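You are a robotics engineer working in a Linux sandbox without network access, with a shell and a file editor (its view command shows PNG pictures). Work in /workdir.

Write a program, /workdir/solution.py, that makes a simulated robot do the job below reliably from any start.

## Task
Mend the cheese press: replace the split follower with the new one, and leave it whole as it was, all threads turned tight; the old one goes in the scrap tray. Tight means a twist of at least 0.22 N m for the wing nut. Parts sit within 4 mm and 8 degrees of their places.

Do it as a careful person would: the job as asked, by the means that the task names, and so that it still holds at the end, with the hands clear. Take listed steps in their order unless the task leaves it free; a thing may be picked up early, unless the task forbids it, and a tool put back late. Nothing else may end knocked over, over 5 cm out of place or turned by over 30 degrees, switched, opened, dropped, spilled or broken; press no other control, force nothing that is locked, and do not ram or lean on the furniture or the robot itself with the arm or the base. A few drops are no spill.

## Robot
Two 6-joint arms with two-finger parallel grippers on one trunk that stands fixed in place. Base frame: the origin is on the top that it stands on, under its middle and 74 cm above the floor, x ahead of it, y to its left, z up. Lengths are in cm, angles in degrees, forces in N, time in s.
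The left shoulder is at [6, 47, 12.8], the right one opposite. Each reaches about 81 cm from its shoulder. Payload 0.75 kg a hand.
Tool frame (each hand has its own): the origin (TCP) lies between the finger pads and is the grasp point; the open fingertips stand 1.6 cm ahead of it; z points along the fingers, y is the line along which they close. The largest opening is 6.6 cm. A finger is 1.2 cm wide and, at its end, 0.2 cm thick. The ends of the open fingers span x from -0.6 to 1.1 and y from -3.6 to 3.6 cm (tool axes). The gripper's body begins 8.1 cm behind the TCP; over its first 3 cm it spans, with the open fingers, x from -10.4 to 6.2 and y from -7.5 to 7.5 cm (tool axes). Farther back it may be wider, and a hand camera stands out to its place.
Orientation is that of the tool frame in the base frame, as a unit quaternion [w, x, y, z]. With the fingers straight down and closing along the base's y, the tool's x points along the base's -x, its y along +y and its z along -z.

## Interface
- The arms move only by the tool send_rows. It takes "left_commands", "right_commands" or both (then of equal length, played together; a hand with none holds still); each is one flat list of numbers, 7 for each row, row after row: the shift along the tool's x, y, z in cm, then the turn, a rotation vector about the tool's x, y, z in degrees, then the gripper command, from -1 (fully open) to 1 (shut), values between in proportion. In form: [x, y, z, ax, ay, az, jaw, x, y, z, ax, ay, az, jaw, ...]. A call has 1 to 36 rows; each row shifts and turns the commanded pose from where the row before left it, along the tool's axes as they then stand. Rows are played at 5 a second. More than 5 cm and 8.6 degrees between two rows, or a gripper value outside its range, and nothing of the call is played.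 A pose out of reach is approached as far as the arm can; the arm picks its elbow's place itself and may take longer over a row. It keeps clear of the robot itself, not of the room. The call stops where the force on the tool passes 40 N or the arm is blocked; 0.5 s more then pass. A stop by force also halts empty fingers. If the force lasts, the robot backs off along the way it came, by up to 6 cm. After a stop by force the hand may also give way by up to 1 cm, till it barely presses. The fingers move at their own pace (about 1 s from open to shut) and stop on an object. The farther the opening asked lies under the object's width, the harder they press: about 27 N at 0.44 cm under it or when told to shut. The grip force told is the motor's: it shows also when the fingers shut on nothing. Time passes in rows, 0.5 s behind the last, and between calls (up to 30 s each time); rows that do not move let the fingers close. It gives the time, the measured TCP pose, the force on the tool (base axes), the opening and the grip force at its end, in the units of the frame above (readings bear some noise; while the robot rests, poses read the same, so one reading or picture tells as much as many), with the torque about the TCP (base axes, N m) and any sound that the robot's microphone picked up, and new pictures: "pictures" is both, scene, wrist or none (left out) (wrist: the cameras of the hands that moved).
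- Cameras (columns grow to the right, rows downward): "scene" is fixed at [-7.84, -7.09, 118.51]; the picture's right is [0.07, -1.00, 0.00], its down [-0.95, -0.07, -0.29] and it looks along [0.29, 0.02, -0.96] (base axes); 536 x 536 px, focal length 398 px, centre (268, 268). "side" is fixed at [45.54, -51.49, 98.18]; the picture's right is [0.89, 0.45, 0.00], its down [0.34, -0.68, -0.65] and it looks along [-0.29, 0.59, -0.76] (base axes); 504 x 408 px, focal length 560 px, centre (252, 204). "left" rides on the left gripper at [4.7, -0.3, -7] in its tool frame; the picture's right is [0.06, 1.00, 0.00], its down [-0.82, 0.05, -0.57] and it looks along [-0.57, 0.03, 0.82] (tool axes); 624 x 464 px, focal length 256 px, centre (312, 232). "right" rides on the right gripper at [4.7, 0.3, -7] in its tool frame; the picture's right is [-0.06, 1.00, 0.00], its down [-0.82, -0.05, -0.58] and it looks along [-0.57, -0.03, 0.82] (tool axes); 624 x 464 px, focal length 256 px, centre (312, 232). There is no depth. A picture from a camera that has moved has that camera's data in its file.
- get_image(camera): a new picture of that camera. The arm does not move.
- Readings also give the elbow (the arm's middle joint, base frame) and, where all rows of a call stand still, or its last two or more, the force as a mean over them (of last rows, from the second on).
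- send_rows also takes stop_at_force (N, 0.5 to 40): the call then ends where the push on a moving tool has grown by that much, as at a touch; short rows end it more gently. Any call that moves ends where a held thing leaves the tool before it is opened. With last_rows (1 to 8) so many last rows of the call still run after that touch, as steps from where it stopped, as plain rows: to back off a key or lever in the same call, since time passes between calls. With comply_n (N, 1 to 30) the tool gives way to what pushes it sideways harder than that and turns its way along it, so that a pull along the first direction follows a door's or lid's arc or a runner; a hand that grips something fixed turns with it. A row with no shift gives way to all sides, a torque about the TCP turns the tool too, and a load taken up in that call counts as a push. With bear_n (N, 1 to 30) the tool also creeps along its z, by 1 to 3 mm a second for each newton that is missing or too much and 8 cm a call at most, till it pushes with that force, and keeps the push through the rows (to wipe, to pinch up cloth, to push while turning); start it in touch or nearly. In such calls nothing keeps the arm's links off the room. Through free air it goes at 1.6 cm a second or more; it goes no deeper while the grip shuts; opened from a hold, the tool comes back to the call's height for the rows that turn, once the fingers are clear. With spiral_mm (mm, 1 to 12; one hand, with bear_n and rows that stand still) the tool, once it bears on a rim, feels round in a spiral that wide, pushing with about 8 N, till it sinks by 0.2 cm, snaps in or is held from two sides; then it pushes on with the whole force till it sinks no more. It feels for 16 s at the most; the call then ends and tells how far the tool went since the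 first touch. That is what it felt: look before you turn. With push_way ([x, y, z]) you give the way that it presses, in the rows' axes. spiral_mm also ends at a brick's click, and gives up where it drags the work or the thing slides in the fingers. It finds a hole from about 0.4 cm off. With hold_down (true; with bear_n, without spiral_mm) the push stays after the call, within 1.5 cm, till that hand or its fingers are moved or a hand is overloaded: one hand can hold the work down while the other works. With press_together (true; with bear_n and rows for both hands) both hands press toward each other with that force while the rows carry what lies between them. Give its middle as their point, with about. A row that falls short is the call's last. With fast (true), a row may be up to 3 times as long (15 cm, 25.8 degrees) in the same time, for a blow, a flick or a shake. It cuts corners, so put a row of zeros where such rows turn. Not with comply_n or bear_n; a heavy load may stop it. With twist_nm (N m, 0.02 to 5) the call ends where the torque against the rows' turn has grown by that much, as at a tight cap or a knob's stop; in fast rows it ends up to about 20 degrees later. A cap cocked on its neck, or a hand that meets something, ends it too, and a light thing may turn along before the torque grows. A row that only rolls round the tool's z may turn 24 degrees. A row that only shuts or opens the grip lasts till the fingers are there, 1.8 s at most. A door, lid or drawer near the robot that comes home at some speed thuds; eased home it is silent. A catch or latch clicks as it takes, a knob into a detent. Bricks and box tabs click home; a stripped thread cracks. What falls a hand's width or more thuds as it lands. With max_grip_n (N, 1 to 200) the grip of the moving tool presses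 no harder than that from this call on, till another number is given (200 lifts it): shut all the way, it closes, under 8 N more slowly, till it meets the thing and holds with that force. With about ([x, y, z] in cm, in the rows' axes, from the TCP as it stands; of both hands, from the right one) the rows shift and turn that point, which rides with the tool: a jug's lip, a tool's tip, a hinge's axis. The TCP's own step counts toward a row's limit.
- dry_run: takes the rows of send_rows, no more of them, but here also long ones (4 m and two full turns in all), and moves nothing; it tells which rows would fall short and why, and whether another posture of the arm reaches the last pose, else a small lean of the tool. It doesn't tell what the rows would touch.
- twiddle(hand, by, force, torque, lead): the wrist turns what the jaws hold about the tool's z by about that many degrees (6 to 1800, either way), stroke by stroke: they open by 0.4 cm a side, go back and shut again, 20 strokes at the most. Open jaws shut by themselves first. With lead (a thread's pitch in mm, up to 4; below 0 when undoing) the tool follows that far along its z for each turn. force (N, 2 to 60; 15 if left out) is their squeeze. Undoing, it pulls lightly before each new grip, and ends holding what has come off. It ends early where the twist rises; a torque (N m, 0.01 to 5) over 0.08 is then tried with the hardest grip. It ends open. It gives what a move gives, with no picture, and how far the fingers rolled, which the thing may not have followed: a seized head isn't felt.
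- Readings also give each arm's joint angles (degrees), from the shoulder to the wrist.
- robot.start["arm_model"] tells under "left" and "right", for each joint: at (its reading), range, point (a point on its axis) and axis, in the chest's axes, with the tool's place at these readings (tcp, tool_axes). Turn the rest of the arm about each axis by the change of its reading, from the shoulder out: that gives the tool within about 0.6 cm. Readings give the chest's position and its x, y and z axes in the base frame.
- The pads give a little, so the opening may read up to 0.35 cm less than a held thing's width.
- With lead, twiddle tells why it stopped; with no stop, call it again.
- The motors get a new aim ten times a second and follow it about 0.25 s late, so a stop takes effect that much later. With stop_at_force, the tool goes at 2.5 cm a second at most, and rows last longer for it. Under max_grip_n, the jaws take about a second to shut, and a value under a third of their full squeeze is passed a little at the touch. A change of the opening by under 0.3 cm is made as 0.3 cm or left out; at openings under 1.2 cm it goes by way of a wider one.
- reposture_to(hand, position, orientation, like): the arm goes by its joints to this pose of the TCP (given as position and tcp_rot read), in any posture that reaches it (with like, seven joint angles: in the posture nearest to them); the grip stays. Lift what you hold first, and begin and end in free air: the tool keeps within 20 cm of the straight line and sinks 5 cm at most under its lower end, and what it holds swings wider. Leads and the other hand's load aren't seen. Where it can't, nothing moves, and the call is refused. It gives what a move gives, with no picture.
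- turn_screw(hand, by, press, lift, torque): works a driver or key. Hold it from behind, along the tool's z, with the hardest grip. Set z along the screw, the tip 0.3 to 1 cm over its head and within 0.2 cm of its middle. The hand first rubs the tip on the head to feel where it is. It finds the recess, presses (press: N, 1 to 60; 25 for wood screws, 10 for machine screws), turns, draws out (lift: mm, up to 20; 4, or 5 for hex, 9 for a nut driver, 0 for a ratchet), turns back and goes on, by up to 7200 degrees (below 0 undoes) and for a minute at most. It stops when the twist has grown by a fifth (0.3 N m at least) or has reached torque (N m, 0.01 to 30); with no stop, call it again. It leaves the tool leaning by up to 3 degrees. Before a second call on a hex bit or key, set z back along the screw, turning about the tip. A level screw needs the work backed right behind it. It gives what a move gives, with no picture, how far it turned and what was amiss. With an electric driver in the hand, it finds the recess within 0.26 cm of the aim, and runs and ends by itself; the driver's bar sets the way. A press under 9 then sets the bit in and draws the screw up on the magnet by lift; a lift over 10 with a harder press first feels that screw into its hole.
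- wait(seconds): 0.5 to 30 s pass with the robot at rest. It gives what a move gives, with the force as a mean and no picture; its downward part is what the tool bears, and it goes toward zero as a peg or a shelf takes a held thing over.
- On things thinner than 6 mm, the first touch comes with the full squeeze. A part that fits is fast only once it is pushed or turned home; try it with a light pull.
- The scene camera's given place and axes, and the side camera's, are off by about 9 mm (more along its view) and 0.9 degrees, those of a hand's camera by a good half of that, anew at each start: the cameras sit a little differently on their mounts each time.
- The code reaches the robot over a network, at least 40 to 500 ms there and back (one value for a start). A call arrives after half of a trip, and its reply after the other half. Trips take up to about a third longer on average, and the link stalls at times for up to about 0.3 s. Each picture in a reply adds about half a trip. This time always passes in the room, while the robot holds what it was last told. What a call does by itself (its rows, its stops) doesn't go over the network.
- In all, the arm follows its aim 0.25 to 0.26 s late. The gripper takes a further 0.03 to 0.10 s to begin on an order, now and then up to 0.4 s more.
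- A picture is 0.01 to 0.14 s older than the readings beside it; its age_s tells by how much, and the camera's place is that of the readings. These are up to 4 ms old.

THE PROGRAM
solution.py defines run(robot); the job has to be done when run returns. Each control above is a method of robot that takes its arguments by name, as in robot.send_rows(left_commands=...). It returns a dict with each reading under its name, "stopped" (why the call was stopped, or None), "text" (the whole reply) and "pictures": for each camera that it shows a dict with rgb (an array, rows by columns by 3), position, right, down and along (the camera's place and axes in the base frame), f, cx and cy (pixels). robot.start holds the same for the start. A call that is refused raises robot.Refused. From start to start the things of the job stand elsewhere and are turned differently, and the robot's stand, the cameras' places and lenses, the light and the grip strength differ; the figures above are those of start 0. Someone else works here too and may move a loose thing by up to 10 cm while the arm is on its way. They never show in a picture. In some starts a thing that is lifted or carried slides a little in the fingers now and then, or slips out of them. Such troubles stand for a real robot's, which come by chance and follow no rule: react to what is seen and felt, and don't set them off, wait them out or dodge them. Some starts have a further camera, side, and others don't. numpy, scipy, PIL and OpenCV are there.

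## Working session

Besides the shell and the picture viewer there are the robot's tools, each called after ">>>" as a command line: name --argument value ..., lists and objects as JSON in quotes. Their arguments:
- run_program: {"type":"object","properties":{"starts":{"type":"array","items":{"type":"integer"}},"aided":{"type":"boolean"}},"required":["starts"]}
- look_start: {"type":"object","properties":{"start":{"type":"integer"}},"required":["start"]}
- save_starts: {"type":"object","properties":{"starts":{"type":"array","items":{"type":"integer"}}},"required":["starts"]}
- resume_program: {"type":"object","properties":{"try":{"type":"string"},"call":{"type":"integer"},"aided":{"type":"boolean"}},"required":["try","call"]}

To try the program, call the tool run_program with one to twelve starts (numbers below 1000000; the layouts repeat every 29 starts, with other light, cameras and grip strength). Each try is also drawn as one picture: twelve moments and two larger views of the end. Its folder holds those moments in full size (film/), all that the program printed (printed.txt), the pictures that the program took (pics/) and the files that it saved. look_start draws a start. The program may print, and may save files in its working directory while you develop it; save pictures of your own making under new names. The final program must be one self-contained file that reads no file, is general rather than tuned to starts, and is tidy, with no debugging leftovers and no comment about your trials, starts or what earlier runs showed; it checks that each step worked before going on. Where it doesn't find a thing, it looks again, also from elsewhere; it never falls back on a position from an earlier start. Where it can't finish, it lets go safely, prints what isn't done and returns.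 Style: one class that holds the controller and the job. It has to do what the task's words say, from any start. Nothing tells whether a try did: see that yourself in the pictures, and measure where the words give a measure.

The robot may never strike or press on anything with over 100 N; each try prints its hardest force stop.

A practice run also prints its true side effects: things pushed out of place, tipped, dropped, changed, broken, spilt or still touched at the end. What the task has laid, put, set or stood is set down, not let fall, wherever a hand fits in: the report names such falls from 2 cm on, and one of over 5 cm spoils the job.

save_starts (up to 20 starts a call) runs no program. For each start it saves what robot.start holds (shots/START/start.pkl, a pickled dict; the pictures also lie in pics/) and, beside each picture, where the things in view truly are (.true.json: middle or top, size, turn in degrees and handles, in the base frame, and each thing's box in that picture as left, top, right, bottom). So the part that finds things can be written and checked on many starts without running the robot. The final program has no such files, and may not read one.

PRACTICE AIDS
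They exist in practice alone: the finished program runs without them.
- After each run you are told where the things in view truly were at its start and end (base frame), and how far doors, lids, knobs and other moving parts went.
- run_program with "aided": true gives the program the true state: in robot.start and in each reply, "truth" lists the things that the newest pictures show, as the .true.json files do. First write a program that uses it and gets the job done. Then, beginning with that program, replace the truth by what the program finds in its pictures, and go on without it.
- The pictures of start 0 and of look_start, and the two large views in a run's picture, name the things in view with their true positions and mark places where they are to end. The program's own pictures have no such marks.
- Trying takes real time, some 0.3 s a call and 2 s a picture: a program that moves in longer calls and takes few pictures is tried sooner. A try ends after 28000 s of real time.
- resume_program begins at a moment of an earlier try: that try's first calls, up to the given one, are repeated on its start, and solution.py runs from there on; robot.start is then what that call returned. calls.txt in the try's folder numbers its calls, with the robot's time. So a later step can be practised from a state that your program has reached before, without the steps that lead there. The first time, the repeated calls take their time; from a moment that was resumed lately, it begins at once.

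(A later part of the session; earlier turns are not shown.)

```bash
cd /workdir && wc -l src/*.py && cat src/a_head.py src/b_model.py
```

```text
  357 src/a_head.py
  162 src/b_model.py
  185 src/c_see.py
  158 src/d_map.py
  132 src/e_move.py
  316 src/f_job.py
 1310 total
"""Mend the cheese press: swap its split follower for the new one.

The wing nuts, the bar and the pusher block are set down on the table, the
split follower goes into the scrap tray, and the press is built up again round
the new one.

Arms, cameras and parts form one model with a common Kalman filter. Each picture
corrects it: the model's outlines are fitted to the edges seen. That yields the
parts' places, how they sit in the fingers, and the errors of the arms' joints
and the cameras' mounts. Lengths are in cm; poses are 4 x 4 matrices.
"""
import itertools
from collections import defaultdict
from contextlib import suppress
from types import SimpleNamespace

import cv2
import numpy as np
from scipy import ndimage
from scipy.spatial import ConvexHull
from scipy.spatial.transform import Rotation

DEG = np.pi / 180
inv = np.linalg.inv
norm = np.linalg.norm

# The robot.
HANDS = ("left", "right")
JOINTS = [0, 1, 3, 4, 5, 6]  # which of the seven readings are real joints
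STICTION = np.array([0.15, 0.6, 0.36, 0.14, 0.16, 0.17]) * DEG  # how far each joint trails its aim
JOINT_ERROR = np.array([0.8, 0.6, 0.8, 2.5, 2.5, 2.5]) * DEG
ROLL_LIMIT = 172.0
FULL_OPENING = 6.6
FINGERTIP = np.array([0.42, 0.0, 1.62])  # middle of the fingertips in the tool frame
LINK_LENGTH, LINK_RADIUS = 30.3, 3.0  # upper arm and forearm
HAND_LENGTH = 20.0  # wrist to TCP
WRIST_REACH = 58.6  # shoulder to wrist with the elbow still bent
HAND_OUTLINE = np.array([(x, side * y, z) for side in (1, -1) for x, y, z in (
    (6.2, 1, -7), (3, 4, -6), (3, 7.5, -6), (-3, 7.5, -6), (-3, 4, -6), (-7, 2.2, -8), (-10.6, 2.2, -8))])
FINGERS_DOWN = np.diag([-1.0, 1.0, -1.0, 1.0])
REST = np.array([24.0, 0.0, 19.0])  # an idle hand's place, from its shoulder
MAST_FOOT, MAST_LEAN, MAST_RADIUS = (0, 0, 8.3), (0, -20 * DEG, 0), 2.2  # the trunk's camera mast
CONTACT_FORCE = 14.0  # N; more than the joints' friction feigns

# The way of working.
ATTEMPTS = 6  # at each step of the job
UNKNOWN_HEIGHT = 27.0  # allowed for whatever else stands on the table
VANTAGE_HEIGHT = 28.0  # of the fingertips, when looking over the table
QUARTERS = [(22, 22), (22, -22), (-12, 22), (-12, -22)]  # of the table, searched one by one

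# The press. Its x runs along the bar; a part's origin is the middle of its foot.
NUTS = ("first nut", "second nut")
FOLLOWERS = ("split follower", "new follower")
SEATS = {
    "pan": (0, 0, 3.0), "mould": (0, 0, 3.4), "split follower": (0, 0, 9.0),
    "new follower": (0, 0, 9.0), "block": (0, 0, 10.2), "bar": (0, 0, 15.2),
    "first nut": (10, 0, 17.0), "second nut": (-10, 0, 17.0),
}
STUD_TOP = 18.5
TRAY_FLOOR = 0.4
THREAD_PITCH, THREAD_TURNS = 0.125, 6.0
TIGHT_TORQUE, JAM_TORQUE = 0.36, 0.9  # N m

# Colours (RGB) in a picture exposed for the table top.
COLOURS = {
    "table": (200, 140, 85), "pale": (285, 240, 170), "wood": (232, 162, 92),
    "white": (280, 258, 228), "steel": (215, 198, 170), "dark": (100, 80, 60),
    "hole": (95, 62, 38), "brass": (160, 112, 40), "red": (205, 62, 52),
    "black": (38, 34, 30), "grey": (172, 133, 96), "beech": (265, 190, 112),
}
SHADES = np.array([0.0, -0.24, -0.75])  # log brightness of a top, a flank and a bore
CHANNELS = np.array([[0.4, 0.4, 0.4], [4, -4, 0], [0, 3, -3]], np.float32).T  # brightness and two hues
SEEN, FOUND, SURE = 0.3, 0.42, 0.6  # shares of an outline that a picture has to show


class Setback(Exception):
    """A step went wrong in a way that another go may put right."""


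class Unfinished(Exception):
    """The job can't be completed."""


# --------------------------------------------------------------------- poses

def rigid(shift=(0, 0, 0), turn=(0, 0, 0)):
    pose = np.eye(4)
    pose[:3, :3] = cv2.Rodrigues(np.array(turn, float))[0]
    pose[:3, 3] = shift
    return pose


def upright(point, yaw=0.0):
    return rigid(point, (0, 0, yaw * DEG))


def carry(pose, points):
    return np.asarray(points, float) @ pose[:3, :3].T + pose[:3, 3]


def unit(vectors):
    return vectors / (norm(vectors, axis=-1, keepdims=True) + 1e-12)


def wrap(angle, period=360.0):
    return (angle + period / 2) % period - period / 2


def bearing(vector):
    return np.arctan2(vector[1], vector[0]) / DEG


def yaw_of(pose):
    return bearing(pose[:2, 0])


def tilt_of(pose):
    return np.arccos(np.clip(pose[2, 2], -1, 1)) / DEG


def turn_of(pose):
    return Rotation.from_matrix(pose[:3, :3]).as_rotvec()


def adjoint(pose):
    """Maps a small shift and turn in the pose's own axes to a twist in the base frame."""
    axes = pose[:3, :3]
    return np.block([[axes, np.cross(pose[:3, 3], axes.T).T], [np.zeros((3, 3)), axes]])


def spread(shift, turn):
    """Standard deviations of a pose, from cm and degrees (one number or three each)."""
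    return np.r_[np.broadcast_to(shift, 3), np.broadcast_to(turn, 3) * DEG]


def lattice(*axes):
    return np.stack(np.meshgrid(*axes, indexing="ij"), -1).reshape(-1, len(axes)).astype(float)


def steps(extent, step):
    """Evenly spaced values from -extent to extent."""
    return np.arange(-int(extent / step), int(extent / step) + 1) * step


def raised(pose, height):
    return rigid((0, 0, height)) @ pose


def stance(point, heading, lean=0.0):
    """The tool's pose with the fingertips at a point, its camera looking along `heading`."""
    return upright(point, heading) @ rigid(turn=(0, -lean * DEG, 0)) @ FINGERS_DOWN @ rigid(-FINGERTIP)


def to_polar(shoulder, pose):
    """A tool's pose as radius, azimuth, height, roll and two angles of tilt."""
    offset = pose[:2, 3] - shoulder[:2]
    local = inv(upright(pose[:3, 3], bearing(offset))) @ pose @ FINGERS_DOWN
    tilt = unit(np.cross((0, 0, 1), local[:3, 2])) * tilt_of(local)
    return np.r_[norm(offset), bearing(offset), pose[2, 3], yaw_of(rigid(turn=-tilt * DEG) @ local), tilt[:2]]


def from_polar(shoulder, polar):
    radius, azimuth, height, roll, *tilt = polar
    return (upright((*shoulder[:2], 0), azimuth) @ rigid((radius, 0, height), np.r_[tilt, 0] * DEG)
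            @ upright((0, 0, 0), roll) @ FINGERS_DOWN)


MAP_CORNER, MAP_SHAPE = np.array([-40, -64, 0]), (105, 129, 50)  # the workspace, in cells of 1 cm
MAP_POINTS = MAP_CORNER + lattice(range(MAP_SHAPE[0]), range(MAP_SHAPE[1]), [0])


def look_up(chart, points):
    """A flat or solid map's values at these points."""
    cells = np.moveaxis(points - MAP_CORNER, -1, 0)[:chart.ndim]
    return ndimage.map_coordinates(chart, cells, order=1, mode="nearest")


# -------------------------------------------------------------------- solids

def prism(colour, corners, traced=True):
    """A convex solid. Only the outlines of traced solids are sought in pictures."""
    corners = np.array(corners, float)
    planes = np.unique(ConvexHull(corners).equations.round(6), axis=0)
    on = abs(corners @ planes[:, :3].T + planes[:, 3]) < 1e-4
    lines = [(corners[i], corners[j]) for i, j in itertools.combinations(range(len(corners)), 2)
             if (on[i] & on[j]).sum() > 1]
    return SimpleNamespace(colour=colour, traced=traced, planes=planes, lines=lines)


def box(colour, x, y, z, traced=True):
    return prism(colour, lattice(x, y, z), traced)


def drum(colour, radius, z, bore=0.0, at=(0, 0), traced=True):
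    """An upright cylinder or tube."""
    return SimpleNamespace(colour=colour, traced=traced, planes=None, radius=radius, bore=bore,
                           z=np.array(z, float), at=np.array(at, float))


def finger_solids(opening):
    end = [(0.94, 0, 1.62), (-0.1, 0, 1.62), (0.94, 0.05, 1.62), (-0.1, 0.05, 1.62)]
    waist = [(1.48, 0.18, -1), (-0.9, 0.18, -1), (1.48, 1.1, -1), (-0.9, 1.1, -1)]
    root = [(2.6, 0.3, -5), (-2.3, 0.3, -5), (3.1, 4.5, -5), (-2.3, 4.5, -5)]
    return [prism("black", [(x, side * (opening / 2 + y), z) for x, y, z in corners], traced)
            for side in (1, -1) for corners, traced in ((end + waist, True), (waist + root, False))]


WING = [(0.62, 0.45), (0.62, 1.2), (1.5, 2.3), (1.85, 2.45), (2.2, 2.1), (2.1, 1.45), (1.3, 0.6)]
NUT = [drum("brass", 0.9, (0, 1.2), 0.43)] + [
    prism("brass", [(side * x, y, z) for x, z in WING for y in (-0.2, 0.2)]) for side in (1, -1)]
SOLIDS = {
    "mast": [drum("black", MAST_RADIUS, (0, 60), traced=False)],
    "stand": [drum("black", 4.8, (0, 8), traced=False)]
    + [drum("black", radius, (0, height), at=(6, y), traced=False)
       for radius, height in ((10.5, 1), (7.5, 8), (5, 17)) for y in (47, -47)]
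    + [box("black", (-14.5, 6), (y - 5.5, y + 5.5), (0, 7), traced=False) for y in (47, -47)],
    "tray": [box("red", (-7.7, 7.7), (-7.7, 7.7), (0, TRAY_FLOOR), traced=False)]
    + [box("red", *sides, (0, 2.5)) for wall in ((-7.95, -7.7), (7.7, 7.95))
       for sides in itertools.permutations((wall, (-7.4, 7.4)))],
    "base": [box("pale", (-12.5, 12.5), (-8, 8), (0, 2.9))]
    + [drum("hole", 0.35, (3, 3.9), at=at) for at in lattice((-5.07, 5.07), (-5.07, 5.07))]
    + [drum("steel", 0.4, (3, STUD_TOP - 0.08), at=(x, 0)) for x in (-10, 10)],
    "pan": [drum("steel", 6.6, (0, 1.6), 6.2), drum("dark", 6.2, (0, 0.4), traced=False)],
    "mould": [drum("white", 5.6, (0, 8), 5.2), drum("dark", 5.2, (0, 5.5), traced=False),
              drum("pale", 4.9, (0, 5.6), traced=False)],
    "split follower": [drum("grey", 5, (0, 1.2)), drum("grey", 1, (1.2, 3.1), traced=False)],
    "new follower": [drum("pale", 5, (0, 1.2)), drum("pale", 1, (1.2, 3.1), traced=False)],
    "block": [drum("wood", 2.4, (0.1, 4.87))],
    "bar": [box("beech", (-12.2, 12.2), (-1.6, 1.6), (0, 1.8))]
    + [drum("hole", 0.6, (1.79, 1.81), at=(x, 0)) for x in (-10, 10)],
    "first nut": NUT,
    "second nut": NUT,
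}


def handling(length, breadth, height, tips, width, opening, entry, round_):
    """A part's size; the fingertips' height over its foot, the width gripped and the opening
    to come with; and the height over the table at which its foot enters the press."""
    return SimpleNamespace(length=length, breadth=breadth, height=height, tips=tips, width=width,
                           opening=opening, entry=entry, round=round_)


PARTS = {
    **dict.fromkeys(NUTS, handling(4.4, 1.8, 2.5, 0.3, 1.8, 4.4, STUD_TOP, False)),
    **dict.fromkeys(FOLLOWERS, handling(10, 10, 3.1, 1.6, 2.0, 5.0, 11.4, True)),
    "bar": handling(24.4, 3.2, 1.8, 0.35, 3.2, 5.6, STUD_TOP, False),
    "block": handling(4.8, 4.8, 5.0, 3.0, 4.8, FULL_OPENING, 12.1, True),
}
LENGTHS = {"base": 25, "tray": 16, **{name: part.length for name, part in PARTS.items()}}
SYMMETRIES = {"tray": 90, **dict.fromkeys(("base", "bar", *NUTS), 180)}  # the rest are round
TONES = np.log(np.array(list(COLOURS.values())) + 15.0)


def strike(solid, origin, ways):
    """Where rays first meet a solid: the distance, and the face as an index into SHADES."""
    if solid.planes is not None:
        facing = ways @ solid.planes[:, :3].T + 1e-12
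        cuts = -(solid.planes[:, :3] @ origin + solid.planes[:, 3]) / facing
        entries = np.where(facing < 0, cuts, -np.inf)
        near, far = entries.max(1), np.where(facing > 0, cuts, np.inf).min(1)
        face = (solid.planes[entries.argmax(1), 2] < 0.6).astype(int)
    else:
        offset = origin[:2] - solid.at
        flat = (ways[:, :2] ** 2).sum(1) + 1e-12
        middle = -ways[:, :2] @ offset / flat
        outer, inner = (np.sqrt(np.maximum(middle ** 2 - (offset @ offset - r * r) / flat, 0))
                        for r in (solid.radius, solid.bore))
        ends = (solid.z[:, None] - origin[2]) / (ways[:, 2] + 1e-12)
        near, far = np.maximum(ends.min(0), middle - outer), np.minimum(ends.max(0), middle + outer)
        in_bore = abs(near - middle) < inner
        face = np.where(in_bore, 2, near != ends.min(0))
        near = np.where(in_bore, middle + inner, near)
    return np.where((near < far) & (near > 0), near, np.inf), face


def outline(solid, eye, spacing):
    """Points and tangents on a solid's edges and flanks, `spacing` radians apart as seen from `eye`."""
    points, tangents = [], []
    if solid.planes is not None:
        lines = solid.lines
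    else:
        lines = []
        offset = eye[:2] - solid.at
        if norm(offset) > solid.radius:
            for side in (1, -1):
                angle = bearing(offset) * DEG + side * np.arccos(solid.radius / norm(offset))
                foot = solid.at + solid.radius * np.array([np.cos(angle), np.sin(angle)])
                lines.append([np.r_[foot, z] for z in solid.z])
        for radius, z in zip((solid.radius, solid.radius, solid.bore), solid.z[[0, 1, 1]]):
            if radius:
                count = np.clip(2 * np.pi * radius / spacing / norm(np.r_[offset, eye[2] - z]), 8, 90)
                angle = np.linspace(0, 2 * np.pi, int(count), endpoint=False)
                cos, sin = np.cos(angle), np.sin(angle)
                points.append(np.c_[solid.at + radius * np.c_[cos, sin], np.full_like(cos, z)])
                tangents.append(np.c_[-sin, cos, np.zeros_like(cos)])
    for a, b in lines:
        count = int(np.clip(norm(unit(b - eye) - unit(a - eye)) / spacing, 1, 40))
        points.append(a + (np.arange(count)[:, None] + 0.5) / count * (b - a))
        tangents.append(np.tile(unit(b - a), (count, 1)))
    return np.vstack(points), np.vstack(tangents)


# ------------------------------------------------------------------ pictures

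def camera_pose(picture):
    axes = np.array([picture["right"], picture["down"], picture["along"]]).T
    return rigid(picture["position"], Rotation.from_matrix(axes).as_rotvec())


def make_view(camera, picture):
    image = cv2.GaussianBlur(np.asarray(picture["rgb"], np.float32), (0, 0), 0.8) + 15
    return SimpleNamespace(eye=camera + " eye", image=image, tones=np.log(image), focal=picture["f"],
                           centre=np.array([picture["cx"], picture["cy"]]) - 0.5,
                           size=np.array(image.shape[1::-1]))


def sample(image, pixels):
    """The image's colours at an (n, m, 2) array of pixels."""
    return cv2.remap(image, pixels.astype(np.float32), None, cv2.INTER_LINEAR,
                     borderMode=cv2.BORDER_REPLICATE)


def inside(view, pixels, margin=4):
    return ((pixels > margin) & (pixels < view.size - 1 - margin)).all(-1)


def subset(edges, keep):
    return SimpleNamespace(**{key: value[keep] for key, value in vars(edges).items()})


def nearest_edges(view, edges, reach):
    """Seeks across each outline point, within its `reach` in pixels, the step in colour that
    the model expects. Returns the distances in pixels and weights, 0 where there is none."""
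    along = steps(reach.max() + 2.5, 0.5)
    line = np.sqrt(sample(view.image, edges.pixel[:, None] + along[:, None] * edges.normal[:, None]))
    change = 2 * (line[:, 4:] - line[:, :-4]) / line.mean(1, keepdims=True)
    rise = np.maximum(*((change * unit(edges.step + side * edges.light)[:, None]).sum(2) for side in (1, -1)))
    along, before, peak, after = along[3:-3], rise[:, :-2], rise[:, 1:-1], rise[:, 2:]
    expected, hue = 0.5 * norm(edges.step, axis=1)[:, None], 0.6 * (edges.step @ CHANNELS[:, 1:])[:, None]
    misfit = norm(2 * np.log(line[:, 6:] / line[:, :-6]) @ CHANNELS[:, 1:] - hue, axis=2)
    found = (peak >= before) & (peak >= after) & (peak > 0.03 + 0.12 * expected) & (abs(along) < reach[:, None])
    doubt = (along / reach[:, None]) ** 2 + (misfit / (0.1 + 0.6 * norm(hue, axis=2))) ** 2
    best = np.arange(len(reach)), (found * np.minimum(peak, 1.5 * expected) * np.exp(-doubt)).argmax(1)
    curve = np.maximum(2 * peak[best] - before[best] - after[best], 1e-6)
    distance = along[best[1]] + 0.25 * (after[best] - before[best]) / curve
    return np.where(found[best], distance, 0), found[best] * np.minimum(peak[best] / 0.3, 1)


def likeness(view, edges, pixels, gap):
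    """How well the picture shows the outline at each of many places (n, points, 2), up to 1."""
    ahead = sample(view.tones, pixels + gap * edges.normal)
    behind = sample(view.tones, pixels - gap * edges.normal)
    seen, expected = (ahead - behind) @ CHANNELS, edges.step @ CHANNELS
    agreement = 2 * (seen * expected).sum(2) / ((seen ** 2).sum(2) + (expected ** 2).sum(1))
    return (np.maximum(agreement, 0) ** 2 * inside(view, pixels)).mean(1)


class PressMender:
    """The controller and the job."""

    def __init__(self, robot):
        self.robot = robot
        start = robot.start
        chest = np.eye(4)
        chest[:3, :3], chest[:3, 3] = np.array(start["chest axes"]).T, start["chest position"]
        self.arms = {hand: self.describe_arm(start["arm_model"][hand], chest) for hand in HANDS}
        names = [hand + tail for hand in HANDS for tail in (" arm", "", " eye")] + ["scene eye", *SOLIDS]
        self.nodes = {name: SimpleNamespace(parent=None, local=np.eye(4), solids=[],
                                            slot=slice(6 * i, 6 * i + 6))
                      for i, name in enumerate(names)}
        self.covariance = 1e-10 * np.eye(6 * len(names))
        self.table = self.clutter = np.zeros(MAP_SHAPE[:2], bool)
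        self.spots = {}  # places on the table kept free for parts
        self.lost = set()  # things that have to be found again
        self.hand = HANDS[0]  # the one that moved last
        self.targets = []  # where to put the held part, in the order to be tried
        self.turns = dict.fromkeys(NUTS, 0.0)  # how far each nut is backed off
        self.read(start)
        self.place("stand", None, np.eye(4), spread(0.01, 0.01))
        self.place("mast", "stand", rigid(MAST_FOOT, MAST_LEAN), spread(0.01, 0.01))
        self.place("scene eye", None, camera_pose(start["pictures"]["scene"]), spread((1, 1, 2), 0.8))
        for hand in HANDS:
            mount = inv(self.pose(hand + " arm")) @ camera_pose(start["pictures"][hand])
            self.loosen(hand + " arm", JOINT_ERROR)
            self.place(hand, hand + " arm", np.eye(4), spread(0.08, 0.2))
            self.place(hand + " eye", hand, mount, spread(0.6, 0.35))

    # ------------------------------------------------------------ kinematics

    @staticmethod
    def describe_arm(model, chest):
        tool = rigid(model["tcp"], Rotation.from_matrix(np.array(model["tool_axes"]).T).as_rotvec())
        points = carry(chest, np.array(model["point"])[JOINTS])
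        rest = np.array(model["at"])[JOINTS] * DEG
        return SimpleNamespace(
            points=points, axes=unit(np.array(model["axis"])[JOINTS] @ chest[:3, :3].T), rest=rest,
            tool=chest @ tool, shoulder=points[1], angles=rest, errors=np.zeros(6), lag=np.zeros(6),
            jaw=-1.0, opening=FULL_OPENING, force=np.zeros(3), twist=0.0)

    def forward(self, hand, angles):
        """The tool's pose at these joint angles, and each joint's twist in the base frame."""
        arm = self.arms[hand]
        pose, axes, points = np.eye(4), [], []
        for axis, point, angle in zip(arm.axes, arm.points, angles - arm.rest):
            axes.append(pose[:3, :3] @ axis)
            points.append(carry(pose, point))
            joint = rigid(turn=axis * angle)
            joint[:3, 3] = point - joint[:3, :3] @ point
            pose = pose @ joint
        return pose @ arm.tool, np.c_[np.cross(points, axes), axes].T

    def inverse(self, hand, goal, angles):
        """The joint angles near `angles` that give the tool this pose."""
        for _ in range(12):
            pose, twists = self.forward(hand, angles)
            gap = inv(pose) @ goal
            change = np.linalg.lstsq(twists, adjoint(pose) @ np.r_[gap[:3, 3], turn_of(gap)], rcond=1e-5)[0]
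            angles = angles + np.clip(change, -0.2, 0.2)
            if abs(change).max() < 1e-4:
                break
        return angles

    def read(self, reply):
        for hand, arm in self.arms.items():
            w, x, y, z = reply[hand + "_tcp_rot"]
            pose = rigid(reply[hand + "_position"], Rotation.from_quat([x, y, z, w]).as_rotvec())
            angles = np.array(reply[hand + "_joint angles"])[JOINTS] * DEG
            angles = (angles + self.inverse(hand, pose, angles)) / 2
            # What the joint errors don't explain holds only near the posture where it was seen.
            kept = np.exp(-norm((angles - arm.angles) / np.array([25, 25, 25, 25, 25, 90]) / DEG))
            tool = self.nodes[hand]
            tool.local = rigid(kept * tool.local[:3, 3], kept * turn_of(tool.local))
            self.covariance[tool.slot] *= kept
            self.covariance[:, tool.slot] *= kept
            self.loosen(hand, np.sqrt(1 - kept ** 2) * spread(0.08, 0.2))
            self.loosen(hand + " arm", np.sqrt(1 - kept ** 2) * JOINT_ERROR / 25)
            arm.lag = arm.lag + arm.angles - angles
            arm.angles, arm.opening = angles, reply[hand + "_gripper_width"]
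            arm.force, arm.twist = np.array(reply[hand + "_wrist_force"]), reply[hand + "_ft_torque"][2]
        return reply

    # ------------------------------------------------------------- the model

    def pose(self, name):
        """Where a hand, camera or part truly is, as far as known."""
        if name is None:
            return np.eye(4)
        if name.endswith(" arm"):
            arm = self.arms[name.split()[0]]
            return self.forward(name.split()[0], arm.angles + arm.errors)[0]
        return self.pose(self.nodes[name].parent) @ self.nodes[name].local

    def position(self, name):
        return self.pose(name)[:3, 3]

    def sensitivity(self, name):
        """A node's twist in the base frame for a change in each of the filter's states."""
        if name is None:
            return np.zeros((6, len(self.covariance)))
        node = self.nodes[name]
        twists = self.sensitivity(node.parent)
        if name.endswith(" arm"):
            arm = self.arms[name.split()[0]]
            twists[:, node.slot] = self.forward(name.split()[0], arm.angles + arm.errors)[1]
        else:
            twists[:, node.slot] = adjoint(self.pose(name))
        return twists

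    def family(self, name):
        """A node and all that rides on it."""
        return [name] + [member for child, node in self.nodes.items() if node.parent == name
                         for member in self.family(child)]

    def loosen(self, name, deviations):
        slot = self.nodes[name].slot
        self.covariance[slot, slot] += np.diag(deviations ** 2)

    def place(self, name, parent, local, deviations):
        """Sets a node anew, forgetting what was known of it."""
        node = self.nodes[name]
        node.parent, node.local, node.solids = parent, local, SOLIDS.get(name, [])
        self.covariance[node.slot] = self.covariance[:, node.slot] = 0
        self.loosen(name, deviations)

    def hand_on(self, name, parent, deviations):
        """Lets a part ride on another parent from where it now is."""
        node, pose = self.nodes[name], self.pose(name)
        change = np.eye(len(self.covariance))
        change[node.slot] = inv(adjoint(pose)) @ (self.sensitivity(name) - self.sensitivity(parent))
        self.covariance = change @ self.covariance @ change.T
        node.parent, node.local = parent, inv(self.pose(parent)) @ pose
        self.loosen(name, deviations)

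    def correct(self, change):
        for name, node in self.nodes.items():
            if name.endswith(" arm"):
                arm = self.arms[name.split()[0]]
                arm.errors = arm.errors + change[node.slot]
            else:
                node.local = node.local @ rigid(change[node.slot][:3], change[node.slot][3:])

    def assume(self, name, local, deviations):
        """Tells the filter how a part must sit on its parent, and how strictly in each direction."""
        node = self.nodes[name]
        gap = inv(node.local) @ local
        gain = self.covariance[:, node.slot] @ inv(self.covariance[node.slot, node.slot] + np.diag(deviations ** 2))
        self.correct(gain @ np.r_[gap[:3, 3], turn_of(gap)])
        self.covariance = self.covariance - gain @ self.covariance[node.slot]

    def snapshot(self):
        return ([vars(item).copy() for item in (*self.nodes.values(), *self.arms.values())],
                self.covariance.copy())

    def restore(self, snapshot):
        for item, fields in zip((*self.nodes.values(), *self.arms.values()), snapshot[0]):
            vars(item).update(fields)
        self.covariance = snapshot[1].copy()
```

```bash
cd /workdir && cat src/c_see.py
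```

```text
    # ---------------------------------------------------------------- seeing

    def picture(self, camera):
        for hand in HANDS:
            self.nodes[hand].solids = finger_solids(self.arms[hand].opening) if hand == camera else []
        return make_view(camera, self.robot.get_image(camera=camera)["pictures"][camera])

    def project(self, view, points):
        seen = carry(inv(self.pose(view.eye)), points)
        return seen[..., :2] / np.maximum(seen[..., 2:], 1e-3) * view.focal + view.centre

    def rays(self, view, pixels):
        return unit(np.c_[(pixels - view.centre) / view.focal, np.ones(len(pixels))]
                    @ self.pose(view.eye)[:3, :3].T)

    def render(self, view, pixels, names):
        """The distance and tone that the model shows at these pixels; the table lies behind all."""
        eye, ways = self.position(view.eye), self.rays(view, pixels)
        depth, tone = np.full(len(ways), np.inf), np.tile(TONES[0], (len(ways), 1))
        for name in names:
            back = inv(self.pose(name))
            for solid in self.nodes[name].solids:
                distance, face = strike(solid, carry(back, eye), ways @ back[:3, :3].T)
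                nearer = distance < depth
                depth[nearer] = distance[nearer]
                shade = SHADES[face[nearer], None] * (solid.colour not in ("black", "brass", "red"))
                tone[nearer] = TONES[list(COLOURS).index(solid.colour)] + shade
        return depth, tone

    def edges(self, view, names, hiding=None, spacing=4):
        """The points of these things' outlines that a view should show."""
        eye = self.position(view.eye)
        points, tangents, owners = [np.zeros((0, 3))], [np.zeros((0, 3))], []
        for name in names:
            pose = self.pose(name)
            for solid in self.nodes[name].solids:
                if solid.traced:
                    point, tangent = outline(solid, carry(inv(pose), eye), spacing / view.focal)
                    points.append(carry(pose, point))
                    tangents.append(tangent @ pose[:3, :3].T)
                    owners += [name] * len(point)
        point, tangent = np.vstack(points), np.vstack(tangents)
        pixel = self.project(view, point)
        normal = unit(self.project(view, point + 0.01 * tangent) - pixel) @ [[0, 1], [-1, 0]]
        edges = SimpleNamespace(point=point, across=np.cross(tangent, point - eye), pixel=pixel, normal=normal,
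                                owner=np.array(owners, str))
        edges = subset(edges, inside(view, pixel))
        probes = np.vstack([edges.pixel + side * edges.normal for side in (0, 1.5, -1.5)])
        depth, tone = self.render(view, probes, hiding or list(self.nodes))
        count = len(edges.pixel)
        edges.step = tone[count:2 * count] - tone[2 * count:]
        shiny = np.isin(edges.owner, (*NUTS, "tray"))[:, None]  # these may look dark or bright
        edges.step -= 0.9 * shiny * edges.step.mean(1, keepdims=True)
        edges.light = np.where(shiny, 0.1, 0.3)  # what light and shade may add to a step
        shown = depth[:count] > norm(edges.point - eye, axis=1) - 0.01
        return subset(edges, shown & (norm(edges.step, axis=1) > 0.15))

    def slopes(self, view, edges):
        """How far each outline point moves across itself, in pixels, for a change in each state."""
        eye = self.pose(view.eye)
        seen = carry(inv(eye), edges.point)
        across = edges.normal * view.focal / seen[:, 2:]
        gradient = np.c_[across, -(across * seen[:, :2]).sum(1) / seen[:, 2]] @ eye[:3, :3].T
        per_twist = np.c_[gradient, np.cross(edges.point, gradient)]
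        slopes = -per_twist @ self.sensitivity(view.eye)
        for name in set(edges.owner):
            own = edges.owner == name
            slopes[own] += per_twist[own] @ self.sensitivity(name)
        return slopes

    def fit(self, view, names=None):
        """Corrects the model by a picture. Returns the share of each thing's outline that was
        found: of the edges across its length or of those along it, whichever is less."""
        names, shares = names or list(self.nodes), defaultdict(float)
        prior, total = inv(self.covariance), np.zeros(len(self.covariance))
        for limit in (14, 8, 5, 3, 3):
            edges = self.edges(view, names)
            if not len(edges.point):
                return shares
            slopes = self.slopes(view, edges)
            reach = np.clip(3 * np.sqrt(((slopes @ self.covariance) * slopes).sum(1)), 3, limit)
            distance, strength = nearest_edges(view, edges, reach)
            miss = distance
            for scale in np.geomspace(1, 0.22, 6):
                weighted = slopes.T * (strength / 4 / (1 + (miss / (scale * reach)) ** 2) ** 2)
                information = weighted @ slopes + prior
                change = np.linalg.solve(information, weighted @ distance - prior @ total)
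                miss = distance - slopes @ change
            self.correct(change)
            total += change
        covariance = inv(information)
        self.covariance = (covariance + covariance.T) / 2
        found = (strength > 0) & (abs(miss) < 1.5)
        contrast = np.minimum(norm(edges.step, axis=1, keepdims=True), 0.8)
        for name in map(str, set(edges.owner)):
            own = np.isin(edges.owner, self.family(name))
            weights = contrast[own] * unit(edges.across[own] @ self.pose(name)[:3, :2]) ** 2
            shares[name] = (found[own] @ weights / (weights.sum(0) + 0.2)).min()
        return shares

    def lock_on(self, view, names, moves):
        """Tries many rigid moves of an outline, and lets the filter account for the best one."""
        edges = self.edges(view, names, spacing=10)
        if len(edges.point) < 10:
            return
        pixels = self.project(view, np.array([carry(move, edges.point) for move in moves]))
        distance = ((pixels[likeness(view, edges, pixels, 3).argmax()] - edges.pixel) * edges.normal).sum(1)
        slopes = self.slopes(view, edges)
        self.correct(np.linalg.solve(slopes.T @ slopes + 100 * inv(self.covariance), slopes.T @ distance))

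    def search(self, view, name, poses, shifts, deviations, names=None):
        """Tries a thing in each of these poses with each of these shifts, and fits the model from
        the likeliest ones. Returns the best share of its outline, and the model for that."""
        node, before, scores, outcomes = self.nodes[name], self.snapshot(), [], []
        back, step = inv(self.pose(node.parent)), norm(np.diff(shifts, axis=0), axis=1).min()
        gap = max(0.7 * step * view.focal / norm(poses[0][:3, 3] - self.position(view.eye)), 2.5)
        for pose in poses:
            self.place(name, node.parent, back @ pose, deviations)
            edges = self.edges(view, self.family(name), names, spacing=6)
            edges = subset(edges, slice(None, None, len(edges.point) // 90 + 1))
            pixels = self.project(view, edges.point + shifts[:, None])
            scores.append(likeness(view, edges, pixels, gap) if len(edges.point) > 5 else np.zeros(len(shifts)))
        scores = np.array(scores)
        for _ in range(4):
            i, j = np.unravel_index(scores.argmax(), scores.shape)
            scores[:, norm(shifts - shifts[j], axis=1) < 4 * step] = 0
            self.place(name, node.parent, back @ rigid(shifts[j]) @ poses[i], deviations)
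            outcomes.append((self.fit(view, names)[name], self.snapshot()))
            self.restore(before)
        return max(outcomes, key=lambda outcome: outcome[0])

    def search_nearby(self, view, name):
        """Searches for a thing that may have shifted a little where it stands, or slid in the fingers."""
        pose, parent = self.pose(name), self.nodes[name].parent
        turns = steps(10, 1) * (40 / LENGTHS[name])
        if parent in HANDS:
            pivot = self.pose(parent) @ rigid(FINGERTIP - (0, 0, 0.6), (90 * DEG, 0, 0))
            turns, extent, deviations = turns[abs(turns) < 30], 1, spread(0.4, (3, 6, 3 + 9 * (name in NUTS)))
        else:
            pivot, extent, deviations = pose, 2, spread((1, 1, 0.03), (0.1, 0.1, 8))
            turns = turns if name in SYMMETRIES else [0]
        poses = [pivot @ upright((0, 0, 0), turn) @ inv(pivot) @ pose for turn in turns]
        shifts = lattice(steps(extent, 0.2), steps(extent, 0.2), [0]) @ pivot[:3, :3].T
        return self.search(view, name, poses, shifts, deviations)

    def find(self, view, name, point, extent):
        """Seeks a thing on the table, up to `extent` from a point. Returns whether it is there."""
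        before, step = self.snapshot(), min(LENGTHS[name] / 12.5, 0.8)
        places = (*point[:2], 0) + lattice(steps(extent, step), steps(extent, step), [0])
        places = places[inside(view, self.project(view, places)) & (look_up(self.heights(name), places) < 1)]
        if len(places) < 10:
            return False
        middle, self.nodes[name].parent = places.mean(0), None
        poses = [upright(middle, yaw) for yaw in np.arange(0, SYMMETRIES.get(name, 1), 7.5)]
        share, model = self.search(view, name, poses, places - middle,
                                   spread((10, 10, 0.01), (0.02, 0.02, 10)), self.family(name))
        self.restore(model if share > FOUND else before)
        return share > FOUND

    def recognise(self, view, names):
        """Brings the model up to date by a picture. Returns those of the things that it doesn't show."""
        for name in ("base", "tray", *PARTS):
            if self.nodes[name].parent is None:
                self.loosen(name, spread((0.1, 0.1, 0.001), (0.001, 0.001, 0.4)))
            elif self.nodes[name].parent in HANDS:
                self.loosen(name, spread(0.1, 1))
        before = self.snapshot()
        shares, model = self.fit(view), self.snapshot()
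        weakest = min(names, key=lambda name: shares[name])
        if shares[weakest] < SURE:
            self.restore(before)
            share, other = self.search_nearby(view, weakest)
            if share > max(shares[weakest] + 0.1, FOUND):
                shares[weakest], model = share, other
        missing = [name for name in names if shares[name] < SEEN]
        self.restore(before if missing else model)
        return missing

    def sight(self, hand, *names):
        """Takes a picture, and makes sure that it shows these things where they should be."""
        missing = self.recognise(self.picture(hand), names)
        self.lost = self.lost.difference(names).union(missing)
        if missing:
            raise Setback(f"the {missing[0]} isn't seen where it should be")
```

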